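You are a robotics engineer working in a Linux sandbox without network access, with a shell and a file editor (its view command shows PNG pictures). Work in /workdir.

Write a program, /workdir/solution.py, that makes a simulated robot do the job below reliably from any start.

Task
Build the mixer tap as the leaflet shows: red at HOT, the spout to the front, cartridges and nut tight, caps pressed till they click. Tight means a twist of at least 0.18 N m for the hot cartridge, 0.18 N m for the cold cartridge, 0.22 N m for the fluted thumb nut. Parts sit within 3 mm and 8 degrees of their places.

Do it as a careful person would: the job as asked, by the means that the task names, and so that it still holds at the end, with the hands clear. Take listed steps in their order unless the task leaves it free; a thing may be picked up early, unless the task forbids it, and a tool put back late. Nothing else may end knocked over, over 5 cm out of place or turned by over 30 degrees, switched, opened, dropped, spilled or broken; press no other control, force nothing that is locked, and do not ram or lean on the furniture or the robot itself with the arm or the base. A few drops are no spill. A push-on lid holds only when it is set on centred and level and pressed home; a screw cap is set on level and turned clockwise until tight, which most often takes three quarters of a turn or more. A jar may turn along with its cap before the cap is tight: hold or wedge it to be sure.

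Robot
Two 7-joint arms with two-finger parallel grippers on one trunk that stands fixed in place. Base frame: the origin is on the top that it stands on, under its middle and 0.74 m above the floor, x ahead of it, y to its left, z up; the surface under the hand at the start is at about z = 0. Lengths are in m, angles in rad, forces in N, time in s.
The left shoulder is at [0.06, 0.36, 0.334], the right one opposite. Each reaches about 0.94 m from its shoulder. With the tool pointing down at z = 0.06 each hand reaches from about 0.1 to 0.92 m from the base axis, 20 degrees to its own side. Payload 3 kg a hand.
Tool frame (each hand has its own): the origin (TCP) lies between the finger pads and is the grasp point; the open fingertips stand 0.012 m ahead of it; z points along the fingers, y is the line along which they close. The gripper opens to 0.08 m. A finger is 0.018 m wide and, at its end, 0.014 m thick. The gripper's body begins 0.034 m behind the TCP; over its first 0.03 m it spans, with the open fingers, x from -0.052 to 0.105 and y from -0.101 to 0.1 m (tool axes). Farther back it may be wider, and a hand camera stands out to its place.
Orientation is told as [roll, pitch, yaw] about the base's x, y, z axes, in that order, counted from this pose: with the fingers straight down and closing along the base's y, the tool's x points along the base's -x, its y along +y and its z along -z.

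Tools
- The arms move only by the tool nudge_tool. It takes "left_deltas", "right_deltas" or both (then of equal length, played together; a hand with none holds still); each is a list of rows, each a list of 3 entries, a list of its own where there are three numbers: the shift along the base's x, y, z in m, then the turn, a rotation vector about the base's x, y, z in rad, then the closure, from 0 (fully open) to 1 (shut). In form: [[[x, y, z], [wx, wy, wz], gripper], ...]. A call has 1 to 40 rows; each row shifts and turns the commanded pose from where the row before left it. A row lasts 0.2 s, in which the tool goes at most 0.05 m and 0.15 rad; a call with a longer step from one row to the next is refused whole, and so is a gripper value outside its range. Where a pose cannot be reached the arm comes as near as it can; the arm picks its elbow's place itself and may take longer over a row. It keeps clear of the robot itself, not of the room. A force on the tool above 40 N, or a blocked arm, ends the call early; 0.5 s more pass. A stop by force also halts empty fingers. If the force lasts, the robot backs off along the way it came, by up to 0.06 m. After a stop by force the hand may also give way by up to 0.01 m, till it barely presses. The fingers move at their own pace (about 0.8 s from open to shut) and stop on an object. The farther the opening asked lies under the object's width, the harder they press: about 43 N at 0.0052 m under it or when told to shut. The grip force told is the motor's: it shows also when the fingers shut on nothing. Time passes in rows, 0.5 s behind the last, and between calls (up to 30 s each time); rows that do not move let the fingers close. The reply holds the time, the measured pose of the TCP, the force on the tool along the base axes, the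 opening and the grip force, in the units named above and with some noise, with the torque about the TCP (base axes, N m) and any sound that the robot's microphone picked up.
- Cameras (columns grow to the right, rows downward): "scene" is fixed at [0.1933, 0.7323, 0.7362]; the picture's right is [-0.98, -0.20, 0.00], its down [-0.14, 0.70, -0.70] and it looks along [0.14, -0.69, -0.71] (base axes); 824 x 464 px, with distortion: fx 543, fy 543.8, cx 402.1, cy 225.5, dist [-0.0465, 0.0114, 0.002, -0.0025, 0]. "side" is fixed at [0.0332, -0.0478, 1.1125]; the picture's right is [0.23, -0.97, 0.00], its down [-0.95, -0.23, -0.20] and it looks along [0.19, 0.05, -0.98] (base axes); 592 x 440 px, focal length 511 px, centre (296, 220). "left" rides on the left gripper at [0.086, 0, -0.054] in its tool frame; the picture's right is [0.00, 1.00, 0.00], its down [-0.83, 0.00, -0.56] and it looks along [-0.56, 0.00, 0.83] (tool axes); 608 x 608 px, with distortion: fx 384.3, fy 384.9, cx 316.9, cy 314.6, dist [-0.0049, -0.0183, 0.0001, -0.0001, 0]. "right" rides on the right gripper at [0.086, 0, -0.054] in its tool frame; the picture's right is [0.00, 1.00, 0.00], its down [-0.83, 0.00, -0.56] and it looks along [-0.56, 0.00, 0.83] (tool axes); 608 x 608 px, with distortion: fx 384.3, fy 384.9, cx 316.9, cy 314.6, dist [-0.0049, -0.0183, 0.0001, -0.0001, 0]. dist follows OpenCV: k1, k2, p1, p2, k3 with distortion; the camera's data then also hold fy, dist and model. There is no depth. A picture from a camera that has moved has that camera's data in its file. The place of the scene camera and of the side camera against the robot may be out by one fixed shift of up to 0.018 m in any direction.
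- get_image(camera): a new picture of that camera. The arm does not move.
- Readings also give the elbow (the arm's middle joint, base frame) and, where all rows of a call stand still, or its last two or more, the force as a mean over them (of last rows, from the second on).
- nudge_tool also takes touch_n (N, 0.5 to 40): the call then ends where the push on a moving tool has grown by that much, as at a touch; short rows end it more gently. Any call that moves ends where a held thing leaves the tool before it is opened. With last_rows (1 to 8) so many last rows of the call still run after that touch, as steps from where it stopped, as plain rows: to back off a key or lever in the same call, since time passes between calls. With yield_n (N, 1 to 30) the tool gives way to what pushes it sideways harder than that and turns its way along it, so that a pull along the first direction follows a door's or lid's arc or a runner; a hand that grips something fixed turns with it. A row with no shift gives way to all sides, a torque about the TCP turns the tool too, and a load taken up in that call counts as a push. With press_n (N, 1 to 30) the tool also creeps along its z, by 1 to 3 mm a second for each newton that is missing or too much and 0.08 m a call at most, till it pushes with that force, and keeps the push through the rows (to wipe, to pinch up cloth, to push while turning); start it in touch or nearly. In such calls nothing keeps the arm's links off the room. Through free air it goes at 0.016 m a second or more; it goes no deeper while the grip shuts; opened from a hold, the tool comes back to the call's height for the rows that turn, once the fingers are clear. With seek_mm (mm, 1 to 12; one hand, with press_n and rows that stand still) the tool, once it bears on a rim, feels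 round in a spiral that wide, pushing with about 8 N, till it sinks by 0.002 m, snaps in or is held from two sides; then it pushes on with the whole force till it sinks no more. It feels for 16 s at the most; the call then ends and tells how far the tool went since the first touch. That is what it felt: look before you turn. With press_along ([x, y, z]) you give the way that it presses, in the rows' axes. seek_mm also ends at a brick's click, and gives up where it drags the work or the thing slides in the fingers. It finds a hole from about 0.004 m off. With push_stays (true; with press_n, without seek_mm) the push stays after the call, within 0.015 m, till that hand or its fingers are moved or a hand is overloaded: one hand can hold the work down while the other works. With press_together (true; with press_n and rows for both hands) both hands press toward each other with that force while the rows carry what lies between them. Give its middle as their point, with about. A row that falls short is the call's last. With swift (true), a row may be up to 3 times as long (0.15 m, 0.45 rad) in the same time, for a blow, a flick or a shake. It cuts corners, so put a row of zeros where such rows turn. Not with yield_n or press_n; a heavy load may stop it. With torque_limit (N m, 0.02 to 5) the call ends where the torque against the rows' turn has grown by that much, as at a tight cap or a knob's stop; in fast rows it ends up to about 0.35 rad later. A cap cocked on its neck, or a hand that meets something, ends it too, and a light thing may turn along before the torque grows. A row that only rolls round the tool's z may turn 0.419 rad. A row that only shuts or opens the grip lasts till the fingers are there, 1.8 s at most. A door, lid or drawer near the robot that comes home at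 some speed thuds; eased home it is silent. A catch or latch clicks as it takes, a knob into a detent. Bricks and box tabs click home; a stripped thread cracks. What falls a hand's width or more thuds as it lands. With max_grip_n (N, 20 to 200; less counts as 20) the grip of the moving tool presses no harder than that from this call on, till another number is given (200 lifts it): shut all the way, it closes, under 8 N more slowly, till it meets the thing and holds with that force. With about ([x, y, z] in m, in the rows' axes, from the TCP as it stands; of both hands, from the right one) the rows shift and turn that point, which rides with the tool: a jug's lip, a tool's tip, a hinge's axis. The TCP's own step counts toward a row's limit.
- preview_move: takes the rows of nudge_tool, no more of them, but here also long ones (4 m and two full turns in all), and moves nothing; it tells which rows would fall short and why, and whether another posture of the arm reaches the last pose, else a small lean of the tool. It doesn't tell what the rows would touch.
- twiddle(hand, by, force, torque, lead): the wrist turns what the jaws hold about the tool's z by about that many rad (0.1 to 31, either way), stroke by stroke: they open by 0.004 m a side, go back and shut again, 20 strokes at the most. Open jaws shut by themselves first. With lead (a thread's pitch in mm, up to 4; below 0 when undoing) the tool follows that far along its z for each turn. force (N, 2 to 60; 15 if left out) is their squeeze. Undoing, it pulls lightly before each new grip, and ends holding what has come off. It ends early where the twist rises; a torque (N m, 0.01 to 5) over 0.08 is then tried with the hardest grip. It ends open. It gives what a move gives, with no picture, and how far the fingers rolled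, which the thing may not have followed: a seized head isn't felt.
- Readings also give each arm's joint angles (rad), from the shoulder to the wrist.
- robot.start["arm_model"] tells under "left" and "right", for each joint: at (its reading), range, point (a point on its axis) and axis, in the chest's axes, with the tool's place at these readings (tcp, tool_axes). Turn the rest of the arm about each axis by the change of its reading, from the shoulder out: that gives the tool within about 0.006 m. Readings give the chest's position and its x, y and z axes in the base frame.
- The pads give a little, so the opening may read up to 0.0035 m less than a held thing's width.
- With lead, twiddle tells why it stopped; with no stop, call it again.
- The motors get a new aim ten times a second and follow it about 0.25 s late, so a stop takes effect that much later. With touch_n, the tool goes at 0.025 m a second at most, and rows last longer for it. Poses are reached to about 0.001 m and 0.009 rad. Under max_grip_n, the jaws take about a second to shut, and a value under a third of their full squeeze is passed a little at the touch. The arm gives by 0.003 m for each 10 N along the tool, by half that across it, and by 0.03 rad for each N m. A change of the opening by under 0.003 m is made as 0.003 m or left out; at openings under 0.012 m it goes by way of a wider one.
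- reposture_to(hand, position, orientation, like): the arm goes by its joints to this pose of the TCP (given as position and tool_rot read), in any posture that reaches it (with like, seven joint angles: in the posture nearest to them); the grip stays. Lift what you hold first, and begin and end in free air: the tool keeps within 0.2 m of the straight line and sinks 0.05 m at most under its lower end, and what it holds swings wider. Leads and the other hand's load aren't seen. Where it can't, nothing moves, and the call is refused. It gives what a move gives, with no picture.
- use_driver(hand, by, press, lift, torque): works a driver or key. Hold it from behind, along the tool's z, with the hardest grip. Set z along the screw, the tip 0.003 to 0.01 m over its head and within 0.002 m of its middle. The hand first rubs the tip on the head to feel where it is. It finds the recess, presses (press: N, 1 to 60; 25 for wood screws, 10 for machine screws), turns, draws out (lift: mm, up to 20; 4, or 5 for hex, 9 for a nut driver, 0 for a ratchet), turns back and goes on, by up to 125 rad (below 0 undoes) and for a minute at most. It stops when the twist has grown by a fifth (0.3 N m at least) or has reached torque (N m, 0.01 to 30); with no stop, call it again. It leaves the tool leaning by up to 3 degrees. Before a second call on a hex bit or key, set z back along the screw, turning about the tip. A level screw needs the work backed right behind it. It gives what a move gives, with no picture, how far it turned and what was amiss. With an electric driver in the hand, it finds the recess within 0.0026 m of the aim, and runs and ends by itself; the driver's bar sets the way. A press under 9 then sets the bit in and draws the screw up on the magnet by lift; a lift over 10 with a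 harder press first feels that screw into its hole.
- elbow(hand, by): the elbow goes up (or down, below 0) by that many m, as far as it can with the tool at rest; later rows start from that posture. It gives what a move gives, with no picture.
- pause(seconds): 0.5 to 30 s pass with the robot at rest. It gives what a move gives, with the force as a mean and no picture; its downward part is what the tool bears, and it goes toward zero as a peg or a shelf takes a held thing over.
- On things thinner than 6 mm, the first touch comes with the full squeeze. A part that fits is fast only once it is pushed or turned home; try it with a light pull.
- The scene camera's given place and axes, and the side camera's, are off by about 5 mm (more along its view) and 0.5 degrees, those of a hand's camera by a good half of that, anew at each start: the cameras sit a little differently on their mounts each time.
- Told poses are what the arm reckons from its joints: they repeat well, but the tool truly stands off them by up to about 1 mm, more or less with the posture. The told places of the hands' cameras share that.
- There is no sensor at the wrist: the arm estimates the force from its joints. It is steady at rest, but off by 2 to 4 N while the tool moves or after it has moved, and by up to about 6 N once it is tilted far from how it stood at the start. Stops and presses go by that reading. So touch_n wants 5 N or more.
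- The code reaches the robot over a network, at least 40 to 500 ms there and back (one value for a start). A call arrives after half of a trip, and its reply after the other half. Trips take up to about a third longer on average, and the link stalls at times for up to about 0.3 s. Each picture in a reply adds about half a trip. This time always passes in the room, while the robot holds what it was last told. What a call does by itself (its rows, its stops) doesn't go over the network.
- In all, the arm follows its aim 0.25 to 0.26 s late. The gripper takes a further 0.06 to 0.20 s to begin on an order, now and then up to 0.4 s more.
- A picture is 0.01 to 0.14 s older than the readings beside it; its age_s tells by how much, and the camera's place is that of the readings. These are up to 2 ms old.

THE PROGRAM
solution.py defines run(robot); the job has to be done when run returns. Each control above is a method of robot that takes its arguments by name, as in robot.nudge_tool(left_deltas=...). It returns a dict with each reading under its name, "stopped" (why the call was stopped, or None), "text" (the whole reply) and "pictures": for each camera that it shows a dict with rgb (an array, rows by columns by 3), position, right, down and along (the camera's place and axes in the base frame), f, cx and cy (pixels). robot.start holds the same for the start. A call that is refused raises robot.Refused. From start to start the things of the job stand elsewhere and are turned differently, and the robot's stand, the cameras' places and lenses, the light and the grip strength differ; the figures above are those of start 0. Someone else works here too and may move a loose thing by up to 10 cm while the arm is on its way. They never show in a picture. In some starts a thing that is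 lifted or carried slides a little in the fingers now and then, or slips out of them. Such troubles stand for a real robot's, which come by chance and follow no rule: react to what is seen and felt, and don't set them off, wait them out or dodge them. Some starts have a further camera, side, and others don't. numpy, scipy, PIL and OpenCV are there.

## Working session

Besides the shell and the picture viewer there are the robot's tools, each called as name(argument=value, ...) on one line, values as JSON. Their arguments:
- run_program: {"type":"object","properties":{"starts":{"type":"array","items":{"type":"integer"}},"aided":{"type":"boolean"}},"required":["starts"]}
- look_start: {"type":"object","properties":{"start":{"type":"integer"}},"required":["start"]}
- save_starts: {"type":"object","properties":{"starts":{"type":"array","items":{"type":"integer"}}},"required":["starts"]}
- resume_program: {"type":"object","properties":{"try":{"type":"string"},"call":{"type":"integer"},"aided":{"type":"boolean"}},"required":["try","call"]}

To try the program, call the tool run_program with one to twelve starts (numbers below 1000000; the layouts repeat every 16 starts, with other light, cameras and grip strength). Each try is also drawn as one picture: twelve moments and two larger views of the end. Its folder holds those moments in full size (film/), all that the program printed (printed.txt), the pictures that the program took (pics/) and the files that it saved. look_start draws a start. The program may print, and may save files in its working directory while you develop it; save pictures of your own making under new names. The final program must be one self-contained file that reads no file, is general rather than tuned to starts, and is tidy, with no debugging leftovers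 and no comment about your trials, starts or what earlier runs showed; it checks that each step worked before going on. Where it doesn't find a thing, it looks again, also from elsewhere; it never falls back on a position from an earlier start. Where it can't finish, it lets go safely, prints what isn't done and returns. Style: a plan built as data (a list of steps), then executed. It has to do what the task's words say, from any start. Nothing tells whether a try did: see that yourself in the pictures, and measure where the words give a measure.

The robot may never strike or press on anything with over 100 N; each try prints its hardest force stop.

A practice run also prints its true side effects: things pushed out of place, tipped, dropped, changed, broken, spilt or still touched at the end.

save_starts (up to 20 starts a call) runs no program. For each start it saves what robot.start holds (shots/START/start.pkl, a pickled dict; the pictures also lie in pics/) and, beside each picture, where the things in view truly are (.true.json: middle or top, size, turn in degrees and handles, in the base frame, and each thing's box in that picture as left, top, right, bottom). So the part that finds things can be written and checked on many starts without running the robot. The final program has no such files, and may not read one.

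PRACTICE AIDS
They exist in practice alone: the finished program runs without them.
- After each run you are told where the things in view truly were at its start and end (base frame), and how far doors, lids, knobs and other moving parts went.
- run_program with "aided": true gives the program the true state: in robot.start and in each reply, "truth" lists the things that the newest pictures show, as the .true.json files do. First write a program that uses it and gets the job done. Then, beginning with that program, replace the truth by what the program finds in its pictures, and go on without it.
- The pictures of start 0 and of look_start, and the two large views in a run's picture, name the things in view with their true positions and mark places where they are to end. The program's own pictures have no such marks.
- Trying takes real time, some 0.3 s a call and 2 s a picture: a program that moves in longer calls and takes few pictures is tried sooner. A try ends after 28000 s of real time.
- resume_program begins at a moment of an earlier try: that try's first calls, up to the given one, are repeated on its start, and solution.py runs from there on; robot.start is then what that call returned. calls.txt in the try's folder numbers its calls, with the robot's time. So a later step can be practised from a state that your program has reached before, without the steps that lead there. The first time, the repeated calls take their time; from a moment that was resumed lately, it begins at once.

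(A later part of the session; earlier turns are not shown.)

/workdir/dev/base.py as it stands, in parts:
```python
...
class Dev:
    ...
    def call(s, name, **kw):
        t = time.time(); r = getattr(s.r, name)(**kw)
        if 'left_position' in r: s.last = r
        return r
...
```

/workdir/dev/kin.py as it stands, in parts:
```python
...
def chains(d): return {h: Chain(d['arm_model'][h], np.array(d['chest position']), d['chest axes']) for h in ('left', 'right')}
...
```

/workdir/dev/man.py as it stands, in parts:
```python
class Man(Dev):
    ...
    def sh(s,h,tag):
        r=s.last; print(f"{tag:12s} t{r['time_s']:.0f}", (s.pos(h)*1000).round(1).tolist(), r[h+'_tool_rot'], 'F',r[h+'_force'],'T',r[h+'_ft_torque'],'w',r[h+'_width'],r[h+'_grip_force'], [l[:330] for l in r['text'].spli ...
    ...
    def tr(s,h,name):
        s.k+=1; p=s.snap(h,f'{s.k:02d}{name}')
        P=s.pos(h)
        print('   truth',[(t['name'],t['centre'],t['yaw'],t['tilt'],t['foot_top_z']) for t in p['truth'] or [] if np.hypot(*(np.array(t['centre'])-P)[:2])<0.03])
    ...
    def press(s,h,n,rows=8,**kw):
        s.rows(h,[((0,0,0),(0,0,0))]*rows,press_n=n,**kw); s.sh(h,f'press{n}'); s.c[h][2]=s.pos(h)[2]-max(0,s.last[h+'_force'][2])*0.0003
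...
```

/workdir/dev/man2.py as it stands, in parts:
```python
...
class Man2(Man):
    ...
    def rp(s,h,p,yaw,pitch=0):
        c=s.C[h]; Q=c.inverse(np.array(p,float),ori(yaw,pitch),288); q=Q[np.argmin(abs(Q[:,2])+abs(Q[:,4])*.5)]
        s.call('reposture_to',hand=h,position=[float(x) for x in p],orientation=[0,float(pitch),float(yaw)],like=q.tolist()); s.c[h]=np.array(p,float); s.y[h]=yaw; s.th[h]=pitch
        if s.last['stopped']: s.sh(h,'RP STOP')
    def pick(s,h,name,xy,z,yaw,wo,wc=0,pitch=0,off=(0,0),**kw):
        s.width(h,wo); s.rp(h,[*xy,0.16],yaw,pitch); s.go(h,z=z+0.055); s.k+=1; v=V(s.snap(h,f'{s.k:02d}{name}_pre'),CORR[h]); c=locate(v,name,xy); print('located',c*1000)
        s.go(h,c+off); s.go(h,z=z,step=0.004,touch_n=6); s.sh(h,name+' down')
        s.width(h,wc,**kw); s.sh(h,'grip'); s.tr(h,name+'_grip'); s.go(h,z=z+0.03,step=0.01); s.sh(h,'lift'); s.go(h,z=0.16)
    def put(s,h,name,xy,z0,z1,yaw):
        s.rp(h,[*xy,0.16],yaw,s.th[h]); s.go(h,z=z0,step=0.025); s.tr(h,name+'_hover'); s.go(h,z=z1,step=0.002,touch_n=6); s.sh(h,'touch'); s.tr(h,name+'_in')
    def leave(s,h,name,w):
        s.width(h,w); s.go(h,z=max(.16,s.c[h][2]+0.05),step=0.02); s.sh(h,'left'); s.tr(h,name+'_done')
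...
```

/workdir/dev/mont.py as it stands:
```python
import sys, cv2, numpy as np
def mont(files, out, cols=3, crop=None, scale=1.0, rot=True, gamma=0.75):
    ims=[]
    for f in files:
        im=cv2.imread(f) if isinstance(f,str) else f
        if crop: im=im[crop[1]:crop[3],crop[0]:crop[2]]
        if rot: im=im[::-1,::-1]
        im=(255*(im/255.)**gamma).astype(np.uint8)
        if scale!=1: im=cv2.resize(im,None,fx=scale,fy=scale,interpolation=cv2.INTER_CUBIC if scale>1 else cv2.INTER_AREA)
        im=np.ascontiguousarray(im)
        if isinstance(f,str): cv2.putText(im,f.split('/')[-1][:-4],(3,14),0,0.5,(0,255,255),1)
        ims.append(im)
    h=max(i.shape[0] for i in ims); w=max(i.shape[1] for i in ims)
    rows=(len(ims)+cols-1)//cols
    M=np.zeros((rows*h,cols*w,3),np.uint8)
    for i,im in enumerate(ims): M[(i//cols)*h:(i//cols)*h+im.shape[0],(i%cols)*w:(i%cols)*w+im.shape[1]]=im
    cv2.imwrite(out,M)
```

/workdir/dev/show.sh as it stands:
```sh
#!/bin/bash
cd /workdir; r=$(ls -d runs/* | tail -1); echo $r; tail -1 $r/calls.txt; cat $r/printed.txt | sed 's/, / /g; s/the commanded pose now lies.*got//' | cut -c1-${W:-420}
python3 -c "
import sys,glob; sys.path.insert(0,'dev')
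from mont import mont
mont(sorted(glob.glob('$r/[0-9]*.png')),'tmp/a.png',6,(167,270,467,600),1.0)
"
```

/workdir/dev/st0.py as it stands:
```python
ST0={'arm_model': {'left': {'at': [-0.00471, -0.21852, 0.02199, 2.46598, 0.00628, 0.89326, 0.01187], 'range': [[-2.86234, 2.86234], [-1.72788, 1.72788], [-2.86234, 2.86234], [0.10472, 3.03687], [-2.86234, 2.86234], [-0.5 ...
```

resume_program(try="006_start0", call=19, aided=true)

```text
start 0: the program crashed; ended at 33 s after 3 calls; force stops 0; side effects: none; picture: runs/009_start0/film.png
truly, at the start (base frame, m): wide flange middle [0.416, 0.374, 0.005], turned -162.0 degrees; seal ring middle [0.239, 0.346, 0.027], turned -62.0 degrees; bell shroud middle [0.419, 0.202, 0.022], turned -146.0 degrees; spindle bush middle [0.091, 0.0, 0.006], turned 59.0 degrees; cross handle middle [0.122, 0.138, 0.007], turned 32.0 degrees; slip ring middle [0.289, 0.251, 0.027], turned -62.0 degrees; wide flange middle [0.325, -0.433, 0.005], turned 21.0 degrees; seal ring middle [0.17, -0.241, 0.027], turned -76.0 degrees; bell shroud middle [0.27, -0.125, 0.022], turned -177.0 degrees; spindle bush middle [0.291, -0.217, 0.006], turned -59.0 degrees; cross handle middle [0.456, 0.099, 0.007], turned -169.0 degrees; slip ring middle [0.196, -0.346, 0.027], turned -76.0 degrees; swivel spout middle [0.258, 0.068, 0.023], turned -168.0 degrees; hot cartridge middle [0.264, 0.299, 0.034], turned -62.0 degrees; index cap middle [0.46, 0.308, 0.006], turned -88.0 degrees; cold cartridge middle [0.183, -0.293, 0.034], turned -76.0 degrees
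truly, at the end (base frame, m): wide flange middle [0.37, 0.048, 0.029], turned -162.0 degrees; seal ring middle [0.239, 0.346, 0.027], turned -62.0 degrees; bell shroud middle [0.419, 0.202, 0.022], turned -146.0 degrees; spindle bush middle [0.091, 0.0, 0.006], turned 59.0 degrees; cross handle middle [0.122, 0.138, 0.007], turned 32.0 degrees; slip ring middle [0.289, 0.251, 0.027], turned -62.0 degrees; wide flange middle [0.325, -0.433, 0.005], turned 21.0 degrees; seal ring middle [0.17, -0.241, 0.027], turned -76.0 degrees; bell shroud middle [0.27, -0.125, 0.022], turned -177.0 degrees; spindle bush middle [0.291, -0.217, 0.006], turned -59.0 degrees; cross handle middle [0.456, 0.099, 0.007], turned -169.0 degrees; slip ring middle [0.196, -0.346, 0.027], turned -76.0 degrees; swivel spout middle [0.258, 0.068, 0.023], turned -168.0 degrees; hot cartridge middle [0.264, 0.299, 0.034], turned -62.0 degrees; index cap middle [0.46, 0.308, 0.006], turned -88.0 degrees; cold cartridge middle [0.183, -0.293, 0.034], turned -76.0 degrees
Traceback (most recent call last):
  File "solution.py", line 203, in run
    d.pick(h,'seal',[0.239,0.346],0.035,1.0,0.045,0.0285)
    ~~~~~~^^^^^^^^^^^^^^^^^^^^^^^^^^^^^^^^^^^^^^^^^^^^^^^
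  File "solution.py", line 192, in pick
    s.width(h,wo); s.rp(h,[*xy,0.16],yaw,pitch); s.go(h,z=z+0.055); s.k+=1; v=V(s.snap(h,f'{s.k:02d}{name}_pre'),CORR[h]); c=locate(v,name,xy); print('located',c*1000)
                   ~~~~^^^^^^^^^^^^^^^^^^^^^^^^
  File "solution.py", line 189, in rp
    s.call('reposture_to',hand=h,position=[float(x) for x in p],orientation=[0,float(pitch),float(yaw)],like=q.tolist()); s.c[h]=np.array(p,float); s.y[h]=yaw; s.th[h]=pitch
    ~~~~~~^^^^^^^^^^^^^^^^^^^^^^^^^^^^^^^^^^^^^^^^^^^^^^^^^^^^^^^^^^^^^^^^^^^^^^^^^^^^^^^^^^^^^^^^^^^^^^^^^^^^^^^^^^^^^^
  File "solution.py", line 14, in call
    t = time.time(); r = getattr(s.r, name)(**kw)
                         ~~~~~~~~~~~~~~~~~~^^^^^^
Refused: it found no way there; nothing moved
```

```bash
cd /workdir; dev/show.sh | head -16
```

```text
runs/009_start0
21 32.9 s nudge_tool
Traceback (most recent call last):
  File "solution.py" line 203 in run
    d.pick(h,'seal',[0.239,0.346],0.035,1.0,0.045,0.0285)
    ~~~~~~^^^^^^^^^^^^^^^^^^^^^^^^^^^^^^^^^^^^^^^^^^^^^^^
  File "solution.py" line 192 in pick
    s.width(h,wo); s.rp(h,[*xy,0.16],yaw,pitch); s.go(h,z=z+0.055); s.k+=1; v=V(s.snap(h,f'{s.k:02d}{name}_pre'),CORR[h]); c=locate(v,name,xy); print('located',c*1000)
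                   ~~~~^^^^^^^^^^^^^^^^^^^^^^^^
  File "solution.py" line 189 in rp
    s.call('reposture_to',hand=h,position=[float(x) for x in p],orientation=[0,float(pitch),float(yaw)],like=q.tolist()); s.c[h]=np.array(p,float); s.y[h]=yaw; s.th[h]=pitch
  File "<string>", line 4, in <module>
    mont(sorted(glob.glob('runs/009_start0/[0-9]*.png')),'tmp/a.png',6,(167,270,467,600),1.0)
    ~~~~^^^^^^^^^^^^^^^^^^^^^^^^^^^^^^^^^^^^^^^^^^^^^^^^^^^^^^^^^^^^^^^^^^^^^^^^^^^^^^^^^^^^^
  File "/workdir/dev/mont.py", line 13, in mont
    h=max(i.shape[0] for i in ims); w=max(i.shape[1] for i in ims)
ValueError: max() iterable argument is empty
```

View /workdir/tmp/a.png

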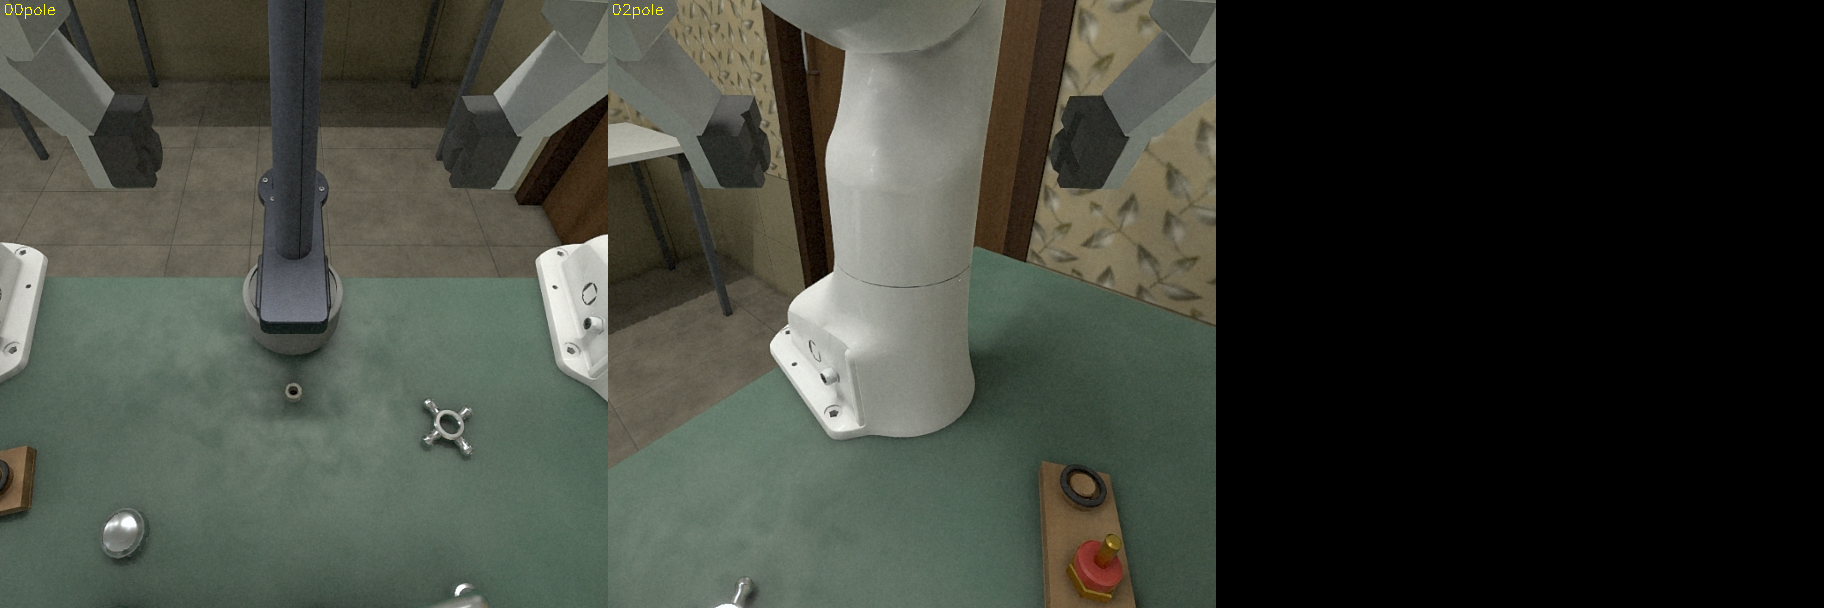

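```bash
cd /workdir; ls; ls dev runs; cat dev/base.py dev/man.py dev/man2.py
```

```text
dev
pics
runs
shots
solution.py
start0
tmp
dev:
ba.py
base.py
e1.py
e2.py
e3.py
e4.py
e5.py
e6.py
e7.py
e8.py
hough.py
kin.py
man.py
man2.py
mk.sh
mont.py
show.sh
st0.py
truth.py
vis.py

runs:
002_start0
003_start0
004_start0
005_start0
006_start0
007_start0
008_start0
009_start0
import numpy as np, pickle, time, cv2
from scipy.spatial.transform import Rotation as Rot
R0 = np.diag([-1.0, 1.0, -1.0])
def rmat(rpy): return Rot.from_euler('xyz', rpy).as_matrix() @ R0
def ori(yaw=0, pitch=0, roll=0): return rmat([roll, pitch, yaw])
CAMP = np.array([0.086, 0, -0.054]); CAMA = np.array([-0.5625, 0, 0.8268])
class Dev:
    def __init__(s, robot):
        s.r = robot; s.last = robot.start; s.n = 0
        s.g = {h: float(np.clip(1 - s.last[h + '_width'] / 0.08, 0, 1)) for h in ('left', 'right')}
    def pos(s, h): return np.array(s.last[h + '_position'])
    def rot(s, h): return rmat(s.last[h + '_tool_rot'])
    def call(s, name, **kw):
        t = time.time(); r = getattr(s.r, name)(**kw)
        if 'left_position' in r: s.last = r
        return r
    def show(s, h, tag=''):
        r = s.last
        print(tag, 't', r['time_s'], r[h + '_position'], r[h + '_tool_rot'], 'F', r[h + '_force'], 'T', r[h + '_ft_torque'], 'w', r[h + '_width'], r[h + '_grip_force'], 'stop', r['stopped'])
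        ex = [l for l in r['text'].split('\n') if not l.startswith(('left_', 'right_', 'chest', 'time_s'))]
        if ex: print('    ', ex)
    def move(s, h, p=None, R=None, g=None, step=0.045, tail=0, **kw):
        p0, Ra = s.pos(h), s.rot(h)
        p = p0 if p is None else np.array(p, float); R = Ra if R is None else R
        if g is not None: s.g[h] = g
        w = Rot.from_matrix(R @ Ra.T).as_rotvec(); d = p - p0
        n = int(max(1, np.ceil(np.linalg.norm(d) / step), np.ceil(np.linalg.norm(w) / 0.14)))
        rows = [[(d / n).tolist(), (w / n).tolist(), s.g[h]]] * n + [[[0, 0, 0], [0, 0, 0], s.g[h]]] * tail
        for i in range(0, len(rows), 40):
            r = s.call('nudge_tool', **{h + '_deltas': rows[i:i + 40]}, **kw)
            if r['stopped']: break
        return r
    def grip(s, h, g, **kw):
        s.g[h] = g
        return s.call('nudge_tool', **{h + '_deltas': [[[0, 0, 0], [0, 0, 0], g]]}, **kw)
    def aim(s, h, target, dist, yaw=0, pitch=0):
        R = ori(yaw, pitch)
        return s.move(h, np.array(target) - R @ CAMA * dist - R @ CAMP, R)
    def snap(s, cam, name):
        r = s.call('get_image', camera=cam); p = dict(r['pictures'][cam])
        p['truth'] = r.get('truth'); p['state'] = {k: v for k, v in s.last.items() if k.startswith(('left_', 'right_'))}
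        pickle.dump(p, open(name + '.pkl', 'wb')); cv2.imwrite(name + '.png', p['rgb'][:, :, ::-1])
        return p
class Man(Dev):
    def __init__(s, robot):
        super().__init__(robot); s.c={h:s.pos(h) for h in s.g}; s.k=0; s.y={h:s.last[h+'_tool_rot'][2] for h in s.g}
    def sh(s,h,tag):
        r=s.last; print(f"{tag:12s} t{r['time_s']:.0f}", (s.pos(h)*1000).round(1).tolist(), r[h+'_tool_rot'], 'F',r[h+'_force'],'T',r[h+'_ft_torque'],'w',r[h+'_width'],r[h+'_grip_force'], [l[:330] for l in r['text'].split('\n') if not l.startswith(('left_','right_','chest','time_s','left joints','right joints'))] or '')
    def rows(s,h,rows,**kw):
        return s.call('nudge_tool',**{h+'_deltas':[[[float(x) for x in a],[float(x) for x in b],s.g[h]] for a,b in rows]},**kw)
    def go(s,h,p=None,yaw=None,z=None,step=0.045,w=None,**kw):
        p=s.c[h].copy() if p is None else np.array(p,float)
        if len(p)==2: p=np.r_[p,s.c[h][2]]
        if z is not None: p[2]=z
        if w is not None: s.g[h]=1-w/0.08
        yaw=s.y[h] if yaw is None else yaw
        d=p-s.c[h]; a=yaw-s.y[h]; n=int(max(1,np.ceil(np.linalg.norm(d)/step),np.ceil(abs(a)/0.14)))
        r=s.rows(h,[(d/n,(0,0,a/n))]*n,**kw); s.c[h]=p; s.y[h]=yaw
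        if r['stopped']: s.c[h][2]=s.pos(h)[2]
        return r
    def width(s,h,w,**kw):
        s.g[h]=1-w/0.08; return s.rows(h,[((0,0,0),(0,0,0))],**kw)
    def tr(s,h,name):
        s.k+=1; p=s.snap(h,f'{s.k:02d}{name}')
        P=s.pos(h)
        print('   truth',[(t['name'],t['centre'],t['yaw'],t['tilt'],t['foot_top_z']) for t in p['truth'] or [] if np.hypot(*(np.array(t['centre'])-P)[:2])<0.03])
    def pick(s,h,name,xy,z,yaw,wo,wc=0,**kw):
        s.go(h,z=0.16); s.go(h,xy,yaw,w=wo); s.go(h,z=z+0.05); s.tr(h,name+'_pre'); s.go(h,z=z,step=0.02); s.sh(h,name+' down')
        s.width(h,wc,**kw); s.sh(h,'grip'); s.tr(h,name+'_grip'); s.go(h,z=z+0.03,step=0.01); s.sh(h,'lift'); s.go(h,z=0.16); s.tr(h,name+'_held')
    def put(s,h,name,xy,z0,z1,yaw):
        s.go(h,xy,yaw); s.go(h,z=z0,step=0.025); s.sh(h,'hover'); s.tr(h,name+'_hover'); s.go(h,z=z1,step=0.002,touch_n=6); s.sh(h,'touch'); s.tr(h,name+'_in')
    def press(s,h,n,rows=8,**kw):
        s.rows(h,[((0,0,0),(0,0,0))]*rows,press_n=n,**kw); s.sh(h,f'press{n}'); s.c[h][2]=s.pos(h)[2]-max(0,s.last[h+'_force'][2])*0.0003
    def leave(s,h,name,w):
        s.width(h,w); s.go(h,z=s.c[h][2]+0.05,step=0.02); s.sh(h,'left'); s.tr(h,name+'_done')
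from scipy.optimize import minimize
def grads(v):
    if not hasattr(v,'gx'):
        v.gx=cv2.Sobel(v.img,cv2.CV_32F,1,0,ksize=3)/8; v.gy=cv2.Sobel(v.img,cv2.CV_32F,0,1,ksize=3)/8
def score(v,c,r,z,n=48):
    grads(v); a=np.linspace(0,2*np.pi,n,endpoint=False); c=np.asarray(c)
    P=np.stack(np.broadcast_arrays(c[...,:1]+r*np.cos(a),c[...,1:2]+r*np.sin(a),z+0*a),-1); uv=v.proj(P)
    t=np.roll(uv,-1,-2)-np.roll(uv,1,-2); t/=np.linalg.norm(t,axis=-1,keepdims=True)+1e-9
    g=v.samp(uv,v.gx)*t[...,1:]-v.samp(uv,v.gy)*t[...,:1]
    return np.sqrt(np.linalg.norm(g,axis=-1)).mean(-1)
MOD=dict(flange=[(15.6,9.7),(24.6,9.2)],seal=[(15.2,26.5),(11.6,27.6)],cart=[(4,61.4),(12,36.2)],bell=[(4.8,43),(19.2,40),(16,43)],bush=[(4.4,12),(7.5,12)],handle=[(8,13),(13.6,12),(12,14)],cap=[(11,10)],slip=[(9.4,28.4),(17,28.8)],spout=[(9.4,30.6),(18,30.6),(10.6,32)],nut=[(17,9.5),(14,14)])
CORR=dict(left=np.array([-1.244,-1.747,3.551,-2.392,6.157,-3.183])*1e-3,right=np.array([4.606,1.12,-3.514,-2.454,.294,-2.829])*1e-3)
def locate(v,kind,c,rng=0.005):
    c=np.array(c,float)
    for st,n in ((rng/10,10),(0.0001,5)):
        g=np.arange(-n,n+1)*st; G=c+np.stack(np.meshgrid(g,g),-1).reshape(-1,2)
        S=sum(score(v,G,r*1e-3,z*1e-3) for r,z in MOD[kind]); c=G[S.argmax()]
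    return c
class Man2(Man):
    def __init__(s,robot,C):
        super().__init__(robot); s.C=C; s.th={h:0 for h in s.g}
    def rp(s,h,p,yaw,pitch=0):
        c=s.C[h]; Q=c.inverse(np.array(p,float),ori(yaw,pitch),288); q=Q[np.argmin(abs(Q[:,2])+abs(Q[:,4])*.5)]
        s.call('reposture_to',hand=h,position=[float(x) for x in p],orientation=[0,float(pitch),float(yaw)],like=q.tolist()); s.c[h]=np.array(p,float); s.y[h]=yaw; s.th[h]=pitch
        if s.last['stopped']: s.sh(h,'RP STOP')
    def pick(s,h,name,xy,z,yaw,wo,wc=0,pitch=0,off=(0,0),**kw):
        s.width(h,wo); s.rp(h,[*xy,0.16],yaw,pitch); s.go(h,z=z+0.055); s.k+=1; v=V(s.snap(h,f'{s.k:02d}{name}_pre'),CORR[h]); c=locate(v,name,xy); print('located',c*1000)
        s.go(h,c+off); s.go(h,z=z,step=0.004,touch_n=6); s.sh(h,name+' down')
        s.width(h,wc,**kw); s.sh(h,'grip'); s.tr(h,name+'_grip'); s.go(h,z=z+0.03,step=0.01); s.sh(h,'lift'); s.go(h,z=0.16)
    def put(s,h,name,xy,z0,z1,yaw):
        s.rp(h,[*xy,0.16],yaw,s.th[h]); s.go(h,z=z0,step=0.025); s.tr(h,name+'_hover'); s.go(h,z=z1,step=0.002,touch_n=6); s.sh(h,'touch'); s.tr(h,name+'_in')
    def leave(s,h,name,w):
        s.width(h,w); s.go(h,z=max(.16,s.c[h][2]+0.05),step=0.02); s.sh(h,'left'); s.tr(h,name+'_done')
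CH=None
```

```bash
cd /workdir; cat dev/vis.py dev/kin.py dev/ba.py dev/mk.sh dev/show.sh dev/mont.py dev/truth.py dev/e8.py dev/st0.py | cut -c1-400
```

```text
import numpy as np, cv2, pickle
from scipy.spatial.transform import Rotation as Rot
from scipy.optimize import least_squares
from scipy.ndimage import map_coordinates
R0 = np.diag([-1.0, 1.0, -1.0])
def rmat(rpy): return Rot.from_euler('xyz', rpy).as_matrix() @ R0
class V:
    def __init__(s, p, corr=None):
        if isinstance(p,str): s.name=p.split('/')[-1][:-4]; p=pickle.load(open(p,'rb'))
        s.p=p; s.rgb=p['rgb']; s.f=np.array([p['f'],p.get('fy',p['f'])]); s.c=np.array([p['cx'],p['cy']]); s.k=np.array(p.get('dist',np.zeros(5)))
        M=np.array([p['right'],p['down'],p['along']]).T; u,_,vt=np.linalg.svd(M); s.R0=u@vt; s.p0=np.array(p['position'])
        s.set(np.zeros(6) if corr is None else corr)
        s.img=cv2.GaussianBlur(np.sqrt(s.rgb.astype(np.float32)/255),(0,0),0.6)
    def set(s,c): s.R=s.R0@Rot.from_rotvec(c[3:]).as_matrix(); s.o=s.p0+s.R0@c[:3]
    def proj(s,P):
        q=(np.asarray(P)-s.o)@s.R; x=q[...,0]/q[...,2]; y=q[...,1]/q[...,2]; r=x*x+y*y; k=s.k
        g=1+r*(k[0]+r*(k[1]+r*k[4]))
        return np.stack([x*g+2*k[2]*x*y+k[3]*(r+2*x*x), y*g+k[2]*(r+2*y*y)+2*k[3]*x*y],-1)*s.f+s.c
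    def ray(s,uv):
        K=np.array([[s.f[0],0,s.c[0]],[0,s.f[1],s.c[1]],[0,0,1]])
        n=cv2.undistortPoints(np.array(uv,float).reshape(-1,1,2),K,s.k).reshape(-1,2)
        return np.c_[n,np.ones(len(n))]@s.R.T
    def hit(s,uv,z):
        d=s.ray(uv); return s.o+d*((z-s.o[2])/d[:,2:])
    def samp(s,uv,img=None):
        img=s.img if img is None else img
        sh=uv.shape[:-1]; u=uv.reshape(-1,2)
        return np.stack([map_coordinates(img[...,c],[u[:,1],u[:,0]],order=1,mode='nearest') for c in range(img.shape[2])],-1).reshape(*sh,-1)
    def rect(s,c,z,half,res):
        hx,hy=(half,half) if np.isscalar(half) else half
        a=np.arange(-hx,hx,res); b=np.arange(-hy,hy,res)
        P=np.stack([c[0]-a[:,None]+0*b, c[1]-b[None]+0*a[:,None], z+0*a[:,None]+0*b],-1)
        uv=s.proj(P).astype(np.float32)
        return cv2.remap(s.rgb,uv[...,0],uv[...,1],cv2.INTER_CUBIC)
    def sect(s,c,rmax,z0,z1,res):
        "picture on the vertical plane through c, square to the view"
        d=np.array(c[:2])-s.o[:2]; d/=np.linalg.norm(d); e=np.array([d[1],-d[0]])
        r=np.arange(-rmax,rmax,res); z=np.arange(z1,z0,-res)
        P=np.stack([c[0]+e[0]*r[None]+0*z[:,None],c[1]+e[1]*r[None]+0*z[:,None],z[:,None]+0*r],-1)
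        uv=s.proj(P).astype(np.float32); return cv2.remap(s.rgb,uv[...,0],uv[...,1],cv2.INTER_CUBIC)
def circ(c,r,z,a): return np.stack([c[0]+r*np.cos(a),c[1]+r*np.sin(a),z+0*a],-1)
import numpy as np, pickle
from scipy.spatial.transform import Rotation as Rot
def turn(axis, angle):
    K = np.cross(np.eye(3), axis); a = np.asarray(angle, float)[..., None, None]
    return np.eye(3) + np.sin(a) * K + (1 - np.cos(a)) * (K @ K)
def apply(R, v): return (R @ np.asarray(v)[..., None])[..., 0]
def angle_about(axis, u, v):
    return np.arctan2(np.cross(u, v) @ axis, np.sum(u * v, -1) - (u @ axis) * (v @ axis))
def angles_for_dot(axis, u, v, want):
    base = angle_about(axis, u, v)
    size = np.linalg.norm(np.cross(u, axis), axis=-1) * np.linalg.norm(np.cross(v, axis), axis=-1)
    c = (want - (u @ axis) * (v @ axis)) / (size + 1e-12)
    off = np.arccos(np.where(abs(c) <= 1, c, np.nan))
    return base - off, base + off
class Chain:
    def __init__(s, model, chest, axes):
        A = np.array(axes).T
        s.at = np.array(model['at']); s.lo, s.hi = np.array(model['range']).T
        s.point = np.array(model['point']) @ A.T + chest
        s.axis = np.array(model['axis']) @ A.T; s.axis /= np.linalg.norm(s.axis, axis=1)[:, None]
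        s.tcp = A @ model['tcp'] + chest
        s.tool = Rot.from_matrix(A @ np.array(model['tool_axes']).T).as_matrix()
    def forward(s, q):
        q = np.asarray(q, float); R = np.eye(3); p = s.point[0] + np.zeros(q.shape[:-1] + (3,)); pts, axes = [], []
        for i, nxt in enumerate([*s.point[1:], s.tcp]):
            R = R @ turn(s.axis[i], q[..., i] - s.at[i]); pts.append(p); axes.append(R @ s.axis[i]); p = p + R @ (nxt - s.point[i])
        return p, R @ s.tool, np.stack(pts, -2), np.stack(axes, -2)
    def inverse(s, p, R, n=72):
        a, pt = s.axis, s.point; S, E, W = pt[1], pt[3], pt[5]
        d7 = np.linspace(s.lo[6], s.hi[6], n) - s.at[6]
        R7 = R @ s.tool.T; R6 = R7 @ turn(a[6], -d7)
        back = S - (p + R7 @ (pt[6] - s.tcp) + R6 @ (W - pt[6]))
        want = (np.sum((S - E) ** 2) + np.sum((W - E) ** 2) - np.sum(back ** 2, -1)) / 2
        out = []
        for d4 in angles_for_dot(a[3], W - E, S - E, want):
            fore = apply(turn(a[3], -d4), S - E) - (W - E); hand = apply(R6.swapaxes(1, 2), back)
            for d6 in angles_for_dot(a[5], hand, a[4], fore @ a[4]):
                d5 = angle_about(a[4], apply(turn(a[5], d6), hand), fore)
                R3 = R6 @ turn(a[5], -d6) @ turn(a[4], -d5) @ turn(a[3], -d4); upper = R3 @ a[2]
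                for d2 in angles_for_dot(a[1], a[2], a[0], upper @ a[0]):
                    d1 = angle_about(a[0], turn(a[1], d2) @ a[2], upper)
                    rest = turn(a[1], -d2) @ turn(a[0], -d1) @ R3
                    d3 = angle_about(a[2], a[3], rest @ a[3])
                    out.append(np.stack([d1, d2, d3, d4, d5, d6, d7], -1))
        mid = (s.lo + s.hi) / 2
        q = (np.vstack(out) + s.at - mid + np.pi) % (2 * np.pi) - np.pi + mid
        return q[np.all((q >= s.lo - 1e-6) & (q <= s.hi + 1e-6), 1)]
def chains(d): return {h: Chain(d['arm_model'][h], np.array(d['chest position']), d['chest axes']) for h in ('left', 'right')}
if __name__ == '__main__':
    import time, glob, json
    np.set_printoptions(precision=2, suppress=True, linewidth=150)
    R0 = np.diag([-1., 1, -1]); C = chains(pickle.load(open('shots/0/start.pkl', 'rb')))
    p, R, _, _ = C['left'].forward([2.414, 0.607, -1.536, 2.37, 0.798, 0.922, 1.929]); print(p * 1000, Rot.from_matrix(R @ R0).as_euler('xyz'))
    p, R, _, _ = C['right'].forward([-0.93, -0.932, 1.854, 2.206, 1.145, 1.012, 1.826]); print(p * 1000, Rot.from_matrix(R @ R0).as_euler('xyz'))
    t = time.time(); q = C['left'].inverse(np.array([.3, .1, .05]), R0); print(time.time() - t, len(q), abs(C['left'].forward(q)[0] - [.3, .1, .05]).max())
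    c = C['left']
    for z in (0.036, 0.13):
      for r in (0.12, 0.14, 0.16, 0.18, 0.2, 0.23, 0.26, 0.3, 0.35,0.7,0.75,0.78,0.8):
        Q = np.vstack([c.inverse(np.array([0.06 + r, 0.36, z]), turn([0, 0, 1.], y) @ R0) for y in np.arange(-3.14, 3.14, .4)])
        if len(Q):
            m = np.minimum(Q - c.lo, c.hi - Q).min(1); e = c.forward(Q)[2][:, 3]; ok = e[:, 2] > 0.4
            k = np.argmax(np.where(ok, np.minimum(m, .3) + .1 * e[:, 2], -1)); print(z, r, len(Q), Q[k], round(m[k], 2), e[k], c.forward(Q[k])[2][5])
        else: print(z, r, 'none')
import sys,glob; sys.path.insert(0,'dev')
from vis import *
from mont import mont
np.set_printoptions(precision=3,suppress=True,linewidth=160)
fs=sorted(glob.glob('runs/004_start0/left*.pkl'))+[f'runs/003_start0/{n}{i}.pkl' for n in ('hot','mid') for i in range(3)]+['runs/002_start0/top0.pkl']
VL=[V(f) for f in fs]; VR=[V(f) for f in sorted(glob.glob('runs/004_start0/right*.pkl'))]
def rectpts(c,hx,hy,z,n=14):
    t=np.linspace(-.8,.8,n); P=[];N=[]
    for s in (-1,1):
        P+= [np.c_[c[0]+s*hx+0*t,c[1]+t*hy,z+0*t], np.c_[c[0]+t[::2]*hx,c[1]+s*hy+0*t[::2],z+0*t[::2]]]
        N+= [np.tile([s,0,0],(n,1)),np.tile([0,s,0],(len(t[::2]),1))]
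    return np.vstack(P),np.vstack(N).astype(float)
def model(g):
    # g: lx, ly, lhx, lhy, lz
    out=[]
    for s in (1,-1):
        out.append((*rectpts([g[0],s*g[1]],g[2],g[3],g[4]),s))
    return out
def world(P,b,rot=False):
    c,s=np.cos(b[2]),np.sin(b[2]); R=np.array([[c,-s,0],[s,c,0],[0,0,1]]); return P@R.T+(0 if rot else np.array([b[0],b[1],0]))
def chan(v,s):
    im=v.img
    return ((im[...,0]-im[...,1]) if s>0 else (im[...,2]-im[...,0]))[...,None]
def search(v,P,N,img,w,sign=-1):
    uv=v.proj(P); T=np.cross(N,[0,0,1]); t=v.proj(P+T*1e-4)-uv; n=np.c_[t[:,1],-t[:,0]]; n/=np.linalg.norm(n,axis=1)[:,None]
    n*=np.sign(np.sum(n*(v.proj(P+N*1e-4)-uv),1))[:,None]
    d=np.arange(-w-1,w+1.01,.25); S=v.samp(uv[:,None]+n[:,None]*d[None,:,None],img)[...,0]
    G=sign*(S[:,8:]-S[:,:-8]); k=G.argmax(1); pk=G.max(1)
    Wt=np.clip(G-0.6*pk[:,None],0,None)*(abs(np.arange(G.shape[1])-k[:,None])<8); off=(Wt*d[4:-4]).sum(1)/(Wt.sum(1)+1e-9)
    ok=(pk>0.04)&(uv>8).all(1)&(uv<600).all(1)&(abs(off)<w-.3)
    return uv+n*off[:,None],n,ok
def solve(Vs,x,free,ws):
    for w in ws:
        obs=[]
        for v in Vs:
            v.set(x[:6])
            for i,(P,N,s) in enumerate(model(x[9:])):
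                q,n,ok=search(v,world(P,x[6:9]),world(N,x[6:9],1),chan(v,s),w)
                if ok.mean()>.6: obs.append((v,i,q,n,ok))
        def res(y,sp=False):
            z=x.copy(); z[free]=y; M=model(z[9:]); R=[]
            for v,i,q,n,ok in obs:
                v.set(z[:6]); R.append(np.sum((v.proj(world(M[i][0],z[6:9]))-q)*n,1)[ok])
            return R if sp else np.concatenate(R)
        o=least_squares(res,x[free],loss='soft_l1',f_scale=max(.3,w/8),x_scale=1e-3); x[free]=o.x
        print(w,len(obs),np.median(abs(o.fun)),x*1000)
    return x,obs,res(x[free],1)
if __name__=='__main__':
  for Vs in (VL,VR):
    x=np.r_[np.zeros(6),0.368,-0.03,0,-0.039,0.078,0.007,0.022,0.012]
    x,obs,R=solve(Vs,x,[0,1,2,6,7,8,10,13],[14,12,8])
    x,obs,R=solve(Vs,x,[0,1,2,3,4,5,6,7,8,10,11,12,13],[6,4,3,2,2])
    print([(o[0].name,round(float(np.median(abs(r))),2)) for o,r in zip(obs,R)])
    np.save('tmp/x_%s.npy'%('left' if Vs is VL else 'right'),x)
#!/bin/bash
cd /workdir; (cat dev/base.py dev/man.py dev/vis.py dev/st0.py; sed '/^if __name__/,$d' dev/kin.py; cat dev/man2.py dev/$1) > solution.py; date
#!/bin/bash
cd /workdir; r=$(ls -d runs/* | tail -1); echo $r; tail -1 $r/calls.txt; cat $r/printed.txt | sed 's/, / /g; s/the commanded pose now lies.*got//' | cut -c1-${W:-420}
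python3 -c "
import sys,glob; sys.path.insert(0,'dev')
from mont import mont
mont(sorted(glob.glob('$r/[0-9]*.png')),'tmp/a.png',6,(167,270,467,600),1.0)
"
import sys, cv2, numpy as np
def mont(files, out, cols=3, crop=None, scale=1.0, rot=True, gamma=0.75):
    ims=[]
    for f in files:
        im=cv2.imread(f) if isinstance(f,str) else f
        if crop: im=im[crop[1]:crop[3],crop[0]:crop[2]]
        if rot: im=im[::-1,::-1]
        im=(255*(im/255.)**gamma).astype(np.uint8)
        if scale!=1: im=cv2.resize(im,None,fx=scale,fy=scale,interpolation=cv2.INTER_CUBIC if scale>1 else cv2.INTER_AREA)
        im=np.ascontiguousarray(im)
        if isinstance(f,str): cv2.putText(im,f.split('/')[-1][:-4],(3,14),0,0.5,(0,255,255),1)
        ims.append(im)
    h=max(i.shape[0] for i in ims); w=max(i.shape[1] for i in ims)
    rows=(len(ims)+cols-1)//cols
    M=np.zeros((rows*h,cols*w,3),np.uint8)
    for i,im in enumerate(ims): M[(i//cols)*h:(i//cols)*h+im.shape[0],(i%cols)*w:(i%cols)*w+im.shape[1]]=im
    cv2.imwrite(out,M)
import json,glob,numpy as np
def truth(s):
    T={}
    for f in glob.glob(f'/workdir/shots/{s}/pics/*.true.json'):
        for t in json.load(open(f))['things']: T[(t['name'],tuple(t['centre']))]=t
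    return list(T.values())
def run(robot):
    d = Man2(robot,chains(ST0)); h='right'; H=np.array([0.36874,0.04916])
    d.rp('left',[0.3,0.68,0.35],0.9)
    d.pick(h,'seal',[0.239,0.346],0.035,1.0,0.045,0.0285)
    d.put(h,'seal',H,0.068,0.052,0.8); d.leave(h,'seal',0.04)
    d.pick(h,'cart',[0.264,0.299],0.040,0.49,0.045)
    d.put(h,'cart',H,0.092,0.06,0.8)
    d.press(h,6)
    r=d.call('twiddle',hand=h,by=6.3,force=20,torque=0.25,lead=1.5); d.sh(h,'twiddle'); print(r['text']); d.tr(h,'cart_tw')
ST0={'arm_model': {'left': {'at': [-0.00471, -0.21852, 0.02199, 2.46598, 0.00628, 0.89326, 0.01187], 'range': [[-2.86234, 2.86234], [-1.72788, 1.72788], [-2.86234, 2.86234], [0.10472, 3.03687], [-2.86234, 2.86234], [-0.57596, 3.12414], [-3.64774, 2.07694]], 'point': [[0.06, 0.36, 0.0], [0.06, 0.36, 0.0], [-0.0085, 0.3597, 0.3085], [0.072, 0.3582, 0.3264], [0.423, 0.3532, 0.1502], [0.423, 0.3532, 0
```

View /workdir/start0/pics/000_side.png

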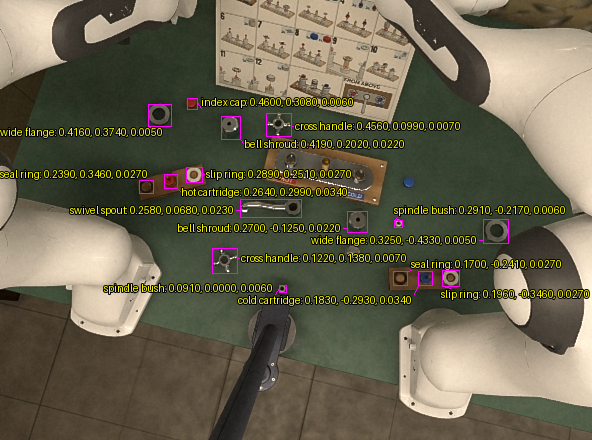

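View /workdir/start0/pics/000_scene.png

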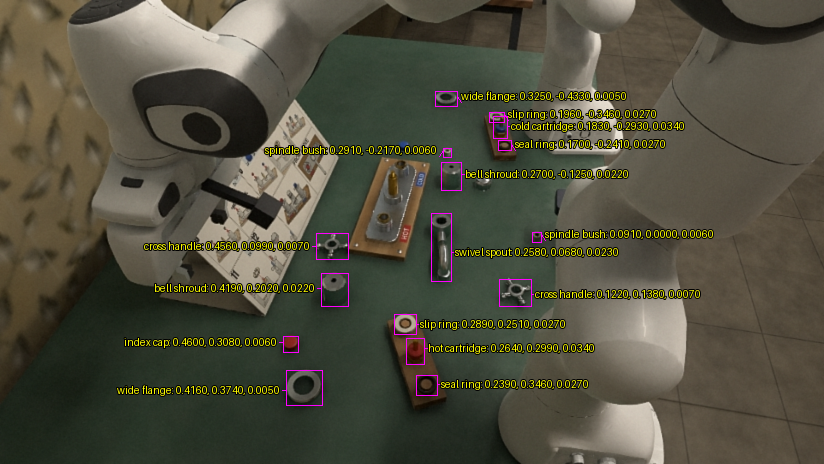

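```bash
cd /workdir; cat > dev/e8.py <<'EOF'
def run(robot):
    d = Man2(robot,chains(ST0)); h='right'; H=np.array([0.36874,0.04916])
    d.rp('left',[0.3,0.68,0.35],0.9)
    d.rp(h,[0.36,0.1,0.2],2.0)
    d.pick(h,'seal',[0.239,0.346],0.035,3.05,0.045,0.0285)
    d.put(h,'seal',H,0.068,0.052,2.3); d.leave(h,'seal',0.04)
    d.pick(h,'cart',[0.264,0.299],0.040,3.05,0.045)
    d.put(h,'cart',H,0.092,0.06,2.3)
    d.press(h,6)
    r=d.call('twiddle',hand=h,by=6.3,force=20,torque=0.25,lead=1.5); d.sh(h,'twiddle'); print(r['text']); d.tr(h,'cart_tw')
EOF
bash dev/mk.sh e8.py
```

```text
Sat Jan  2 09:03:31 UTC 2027
```

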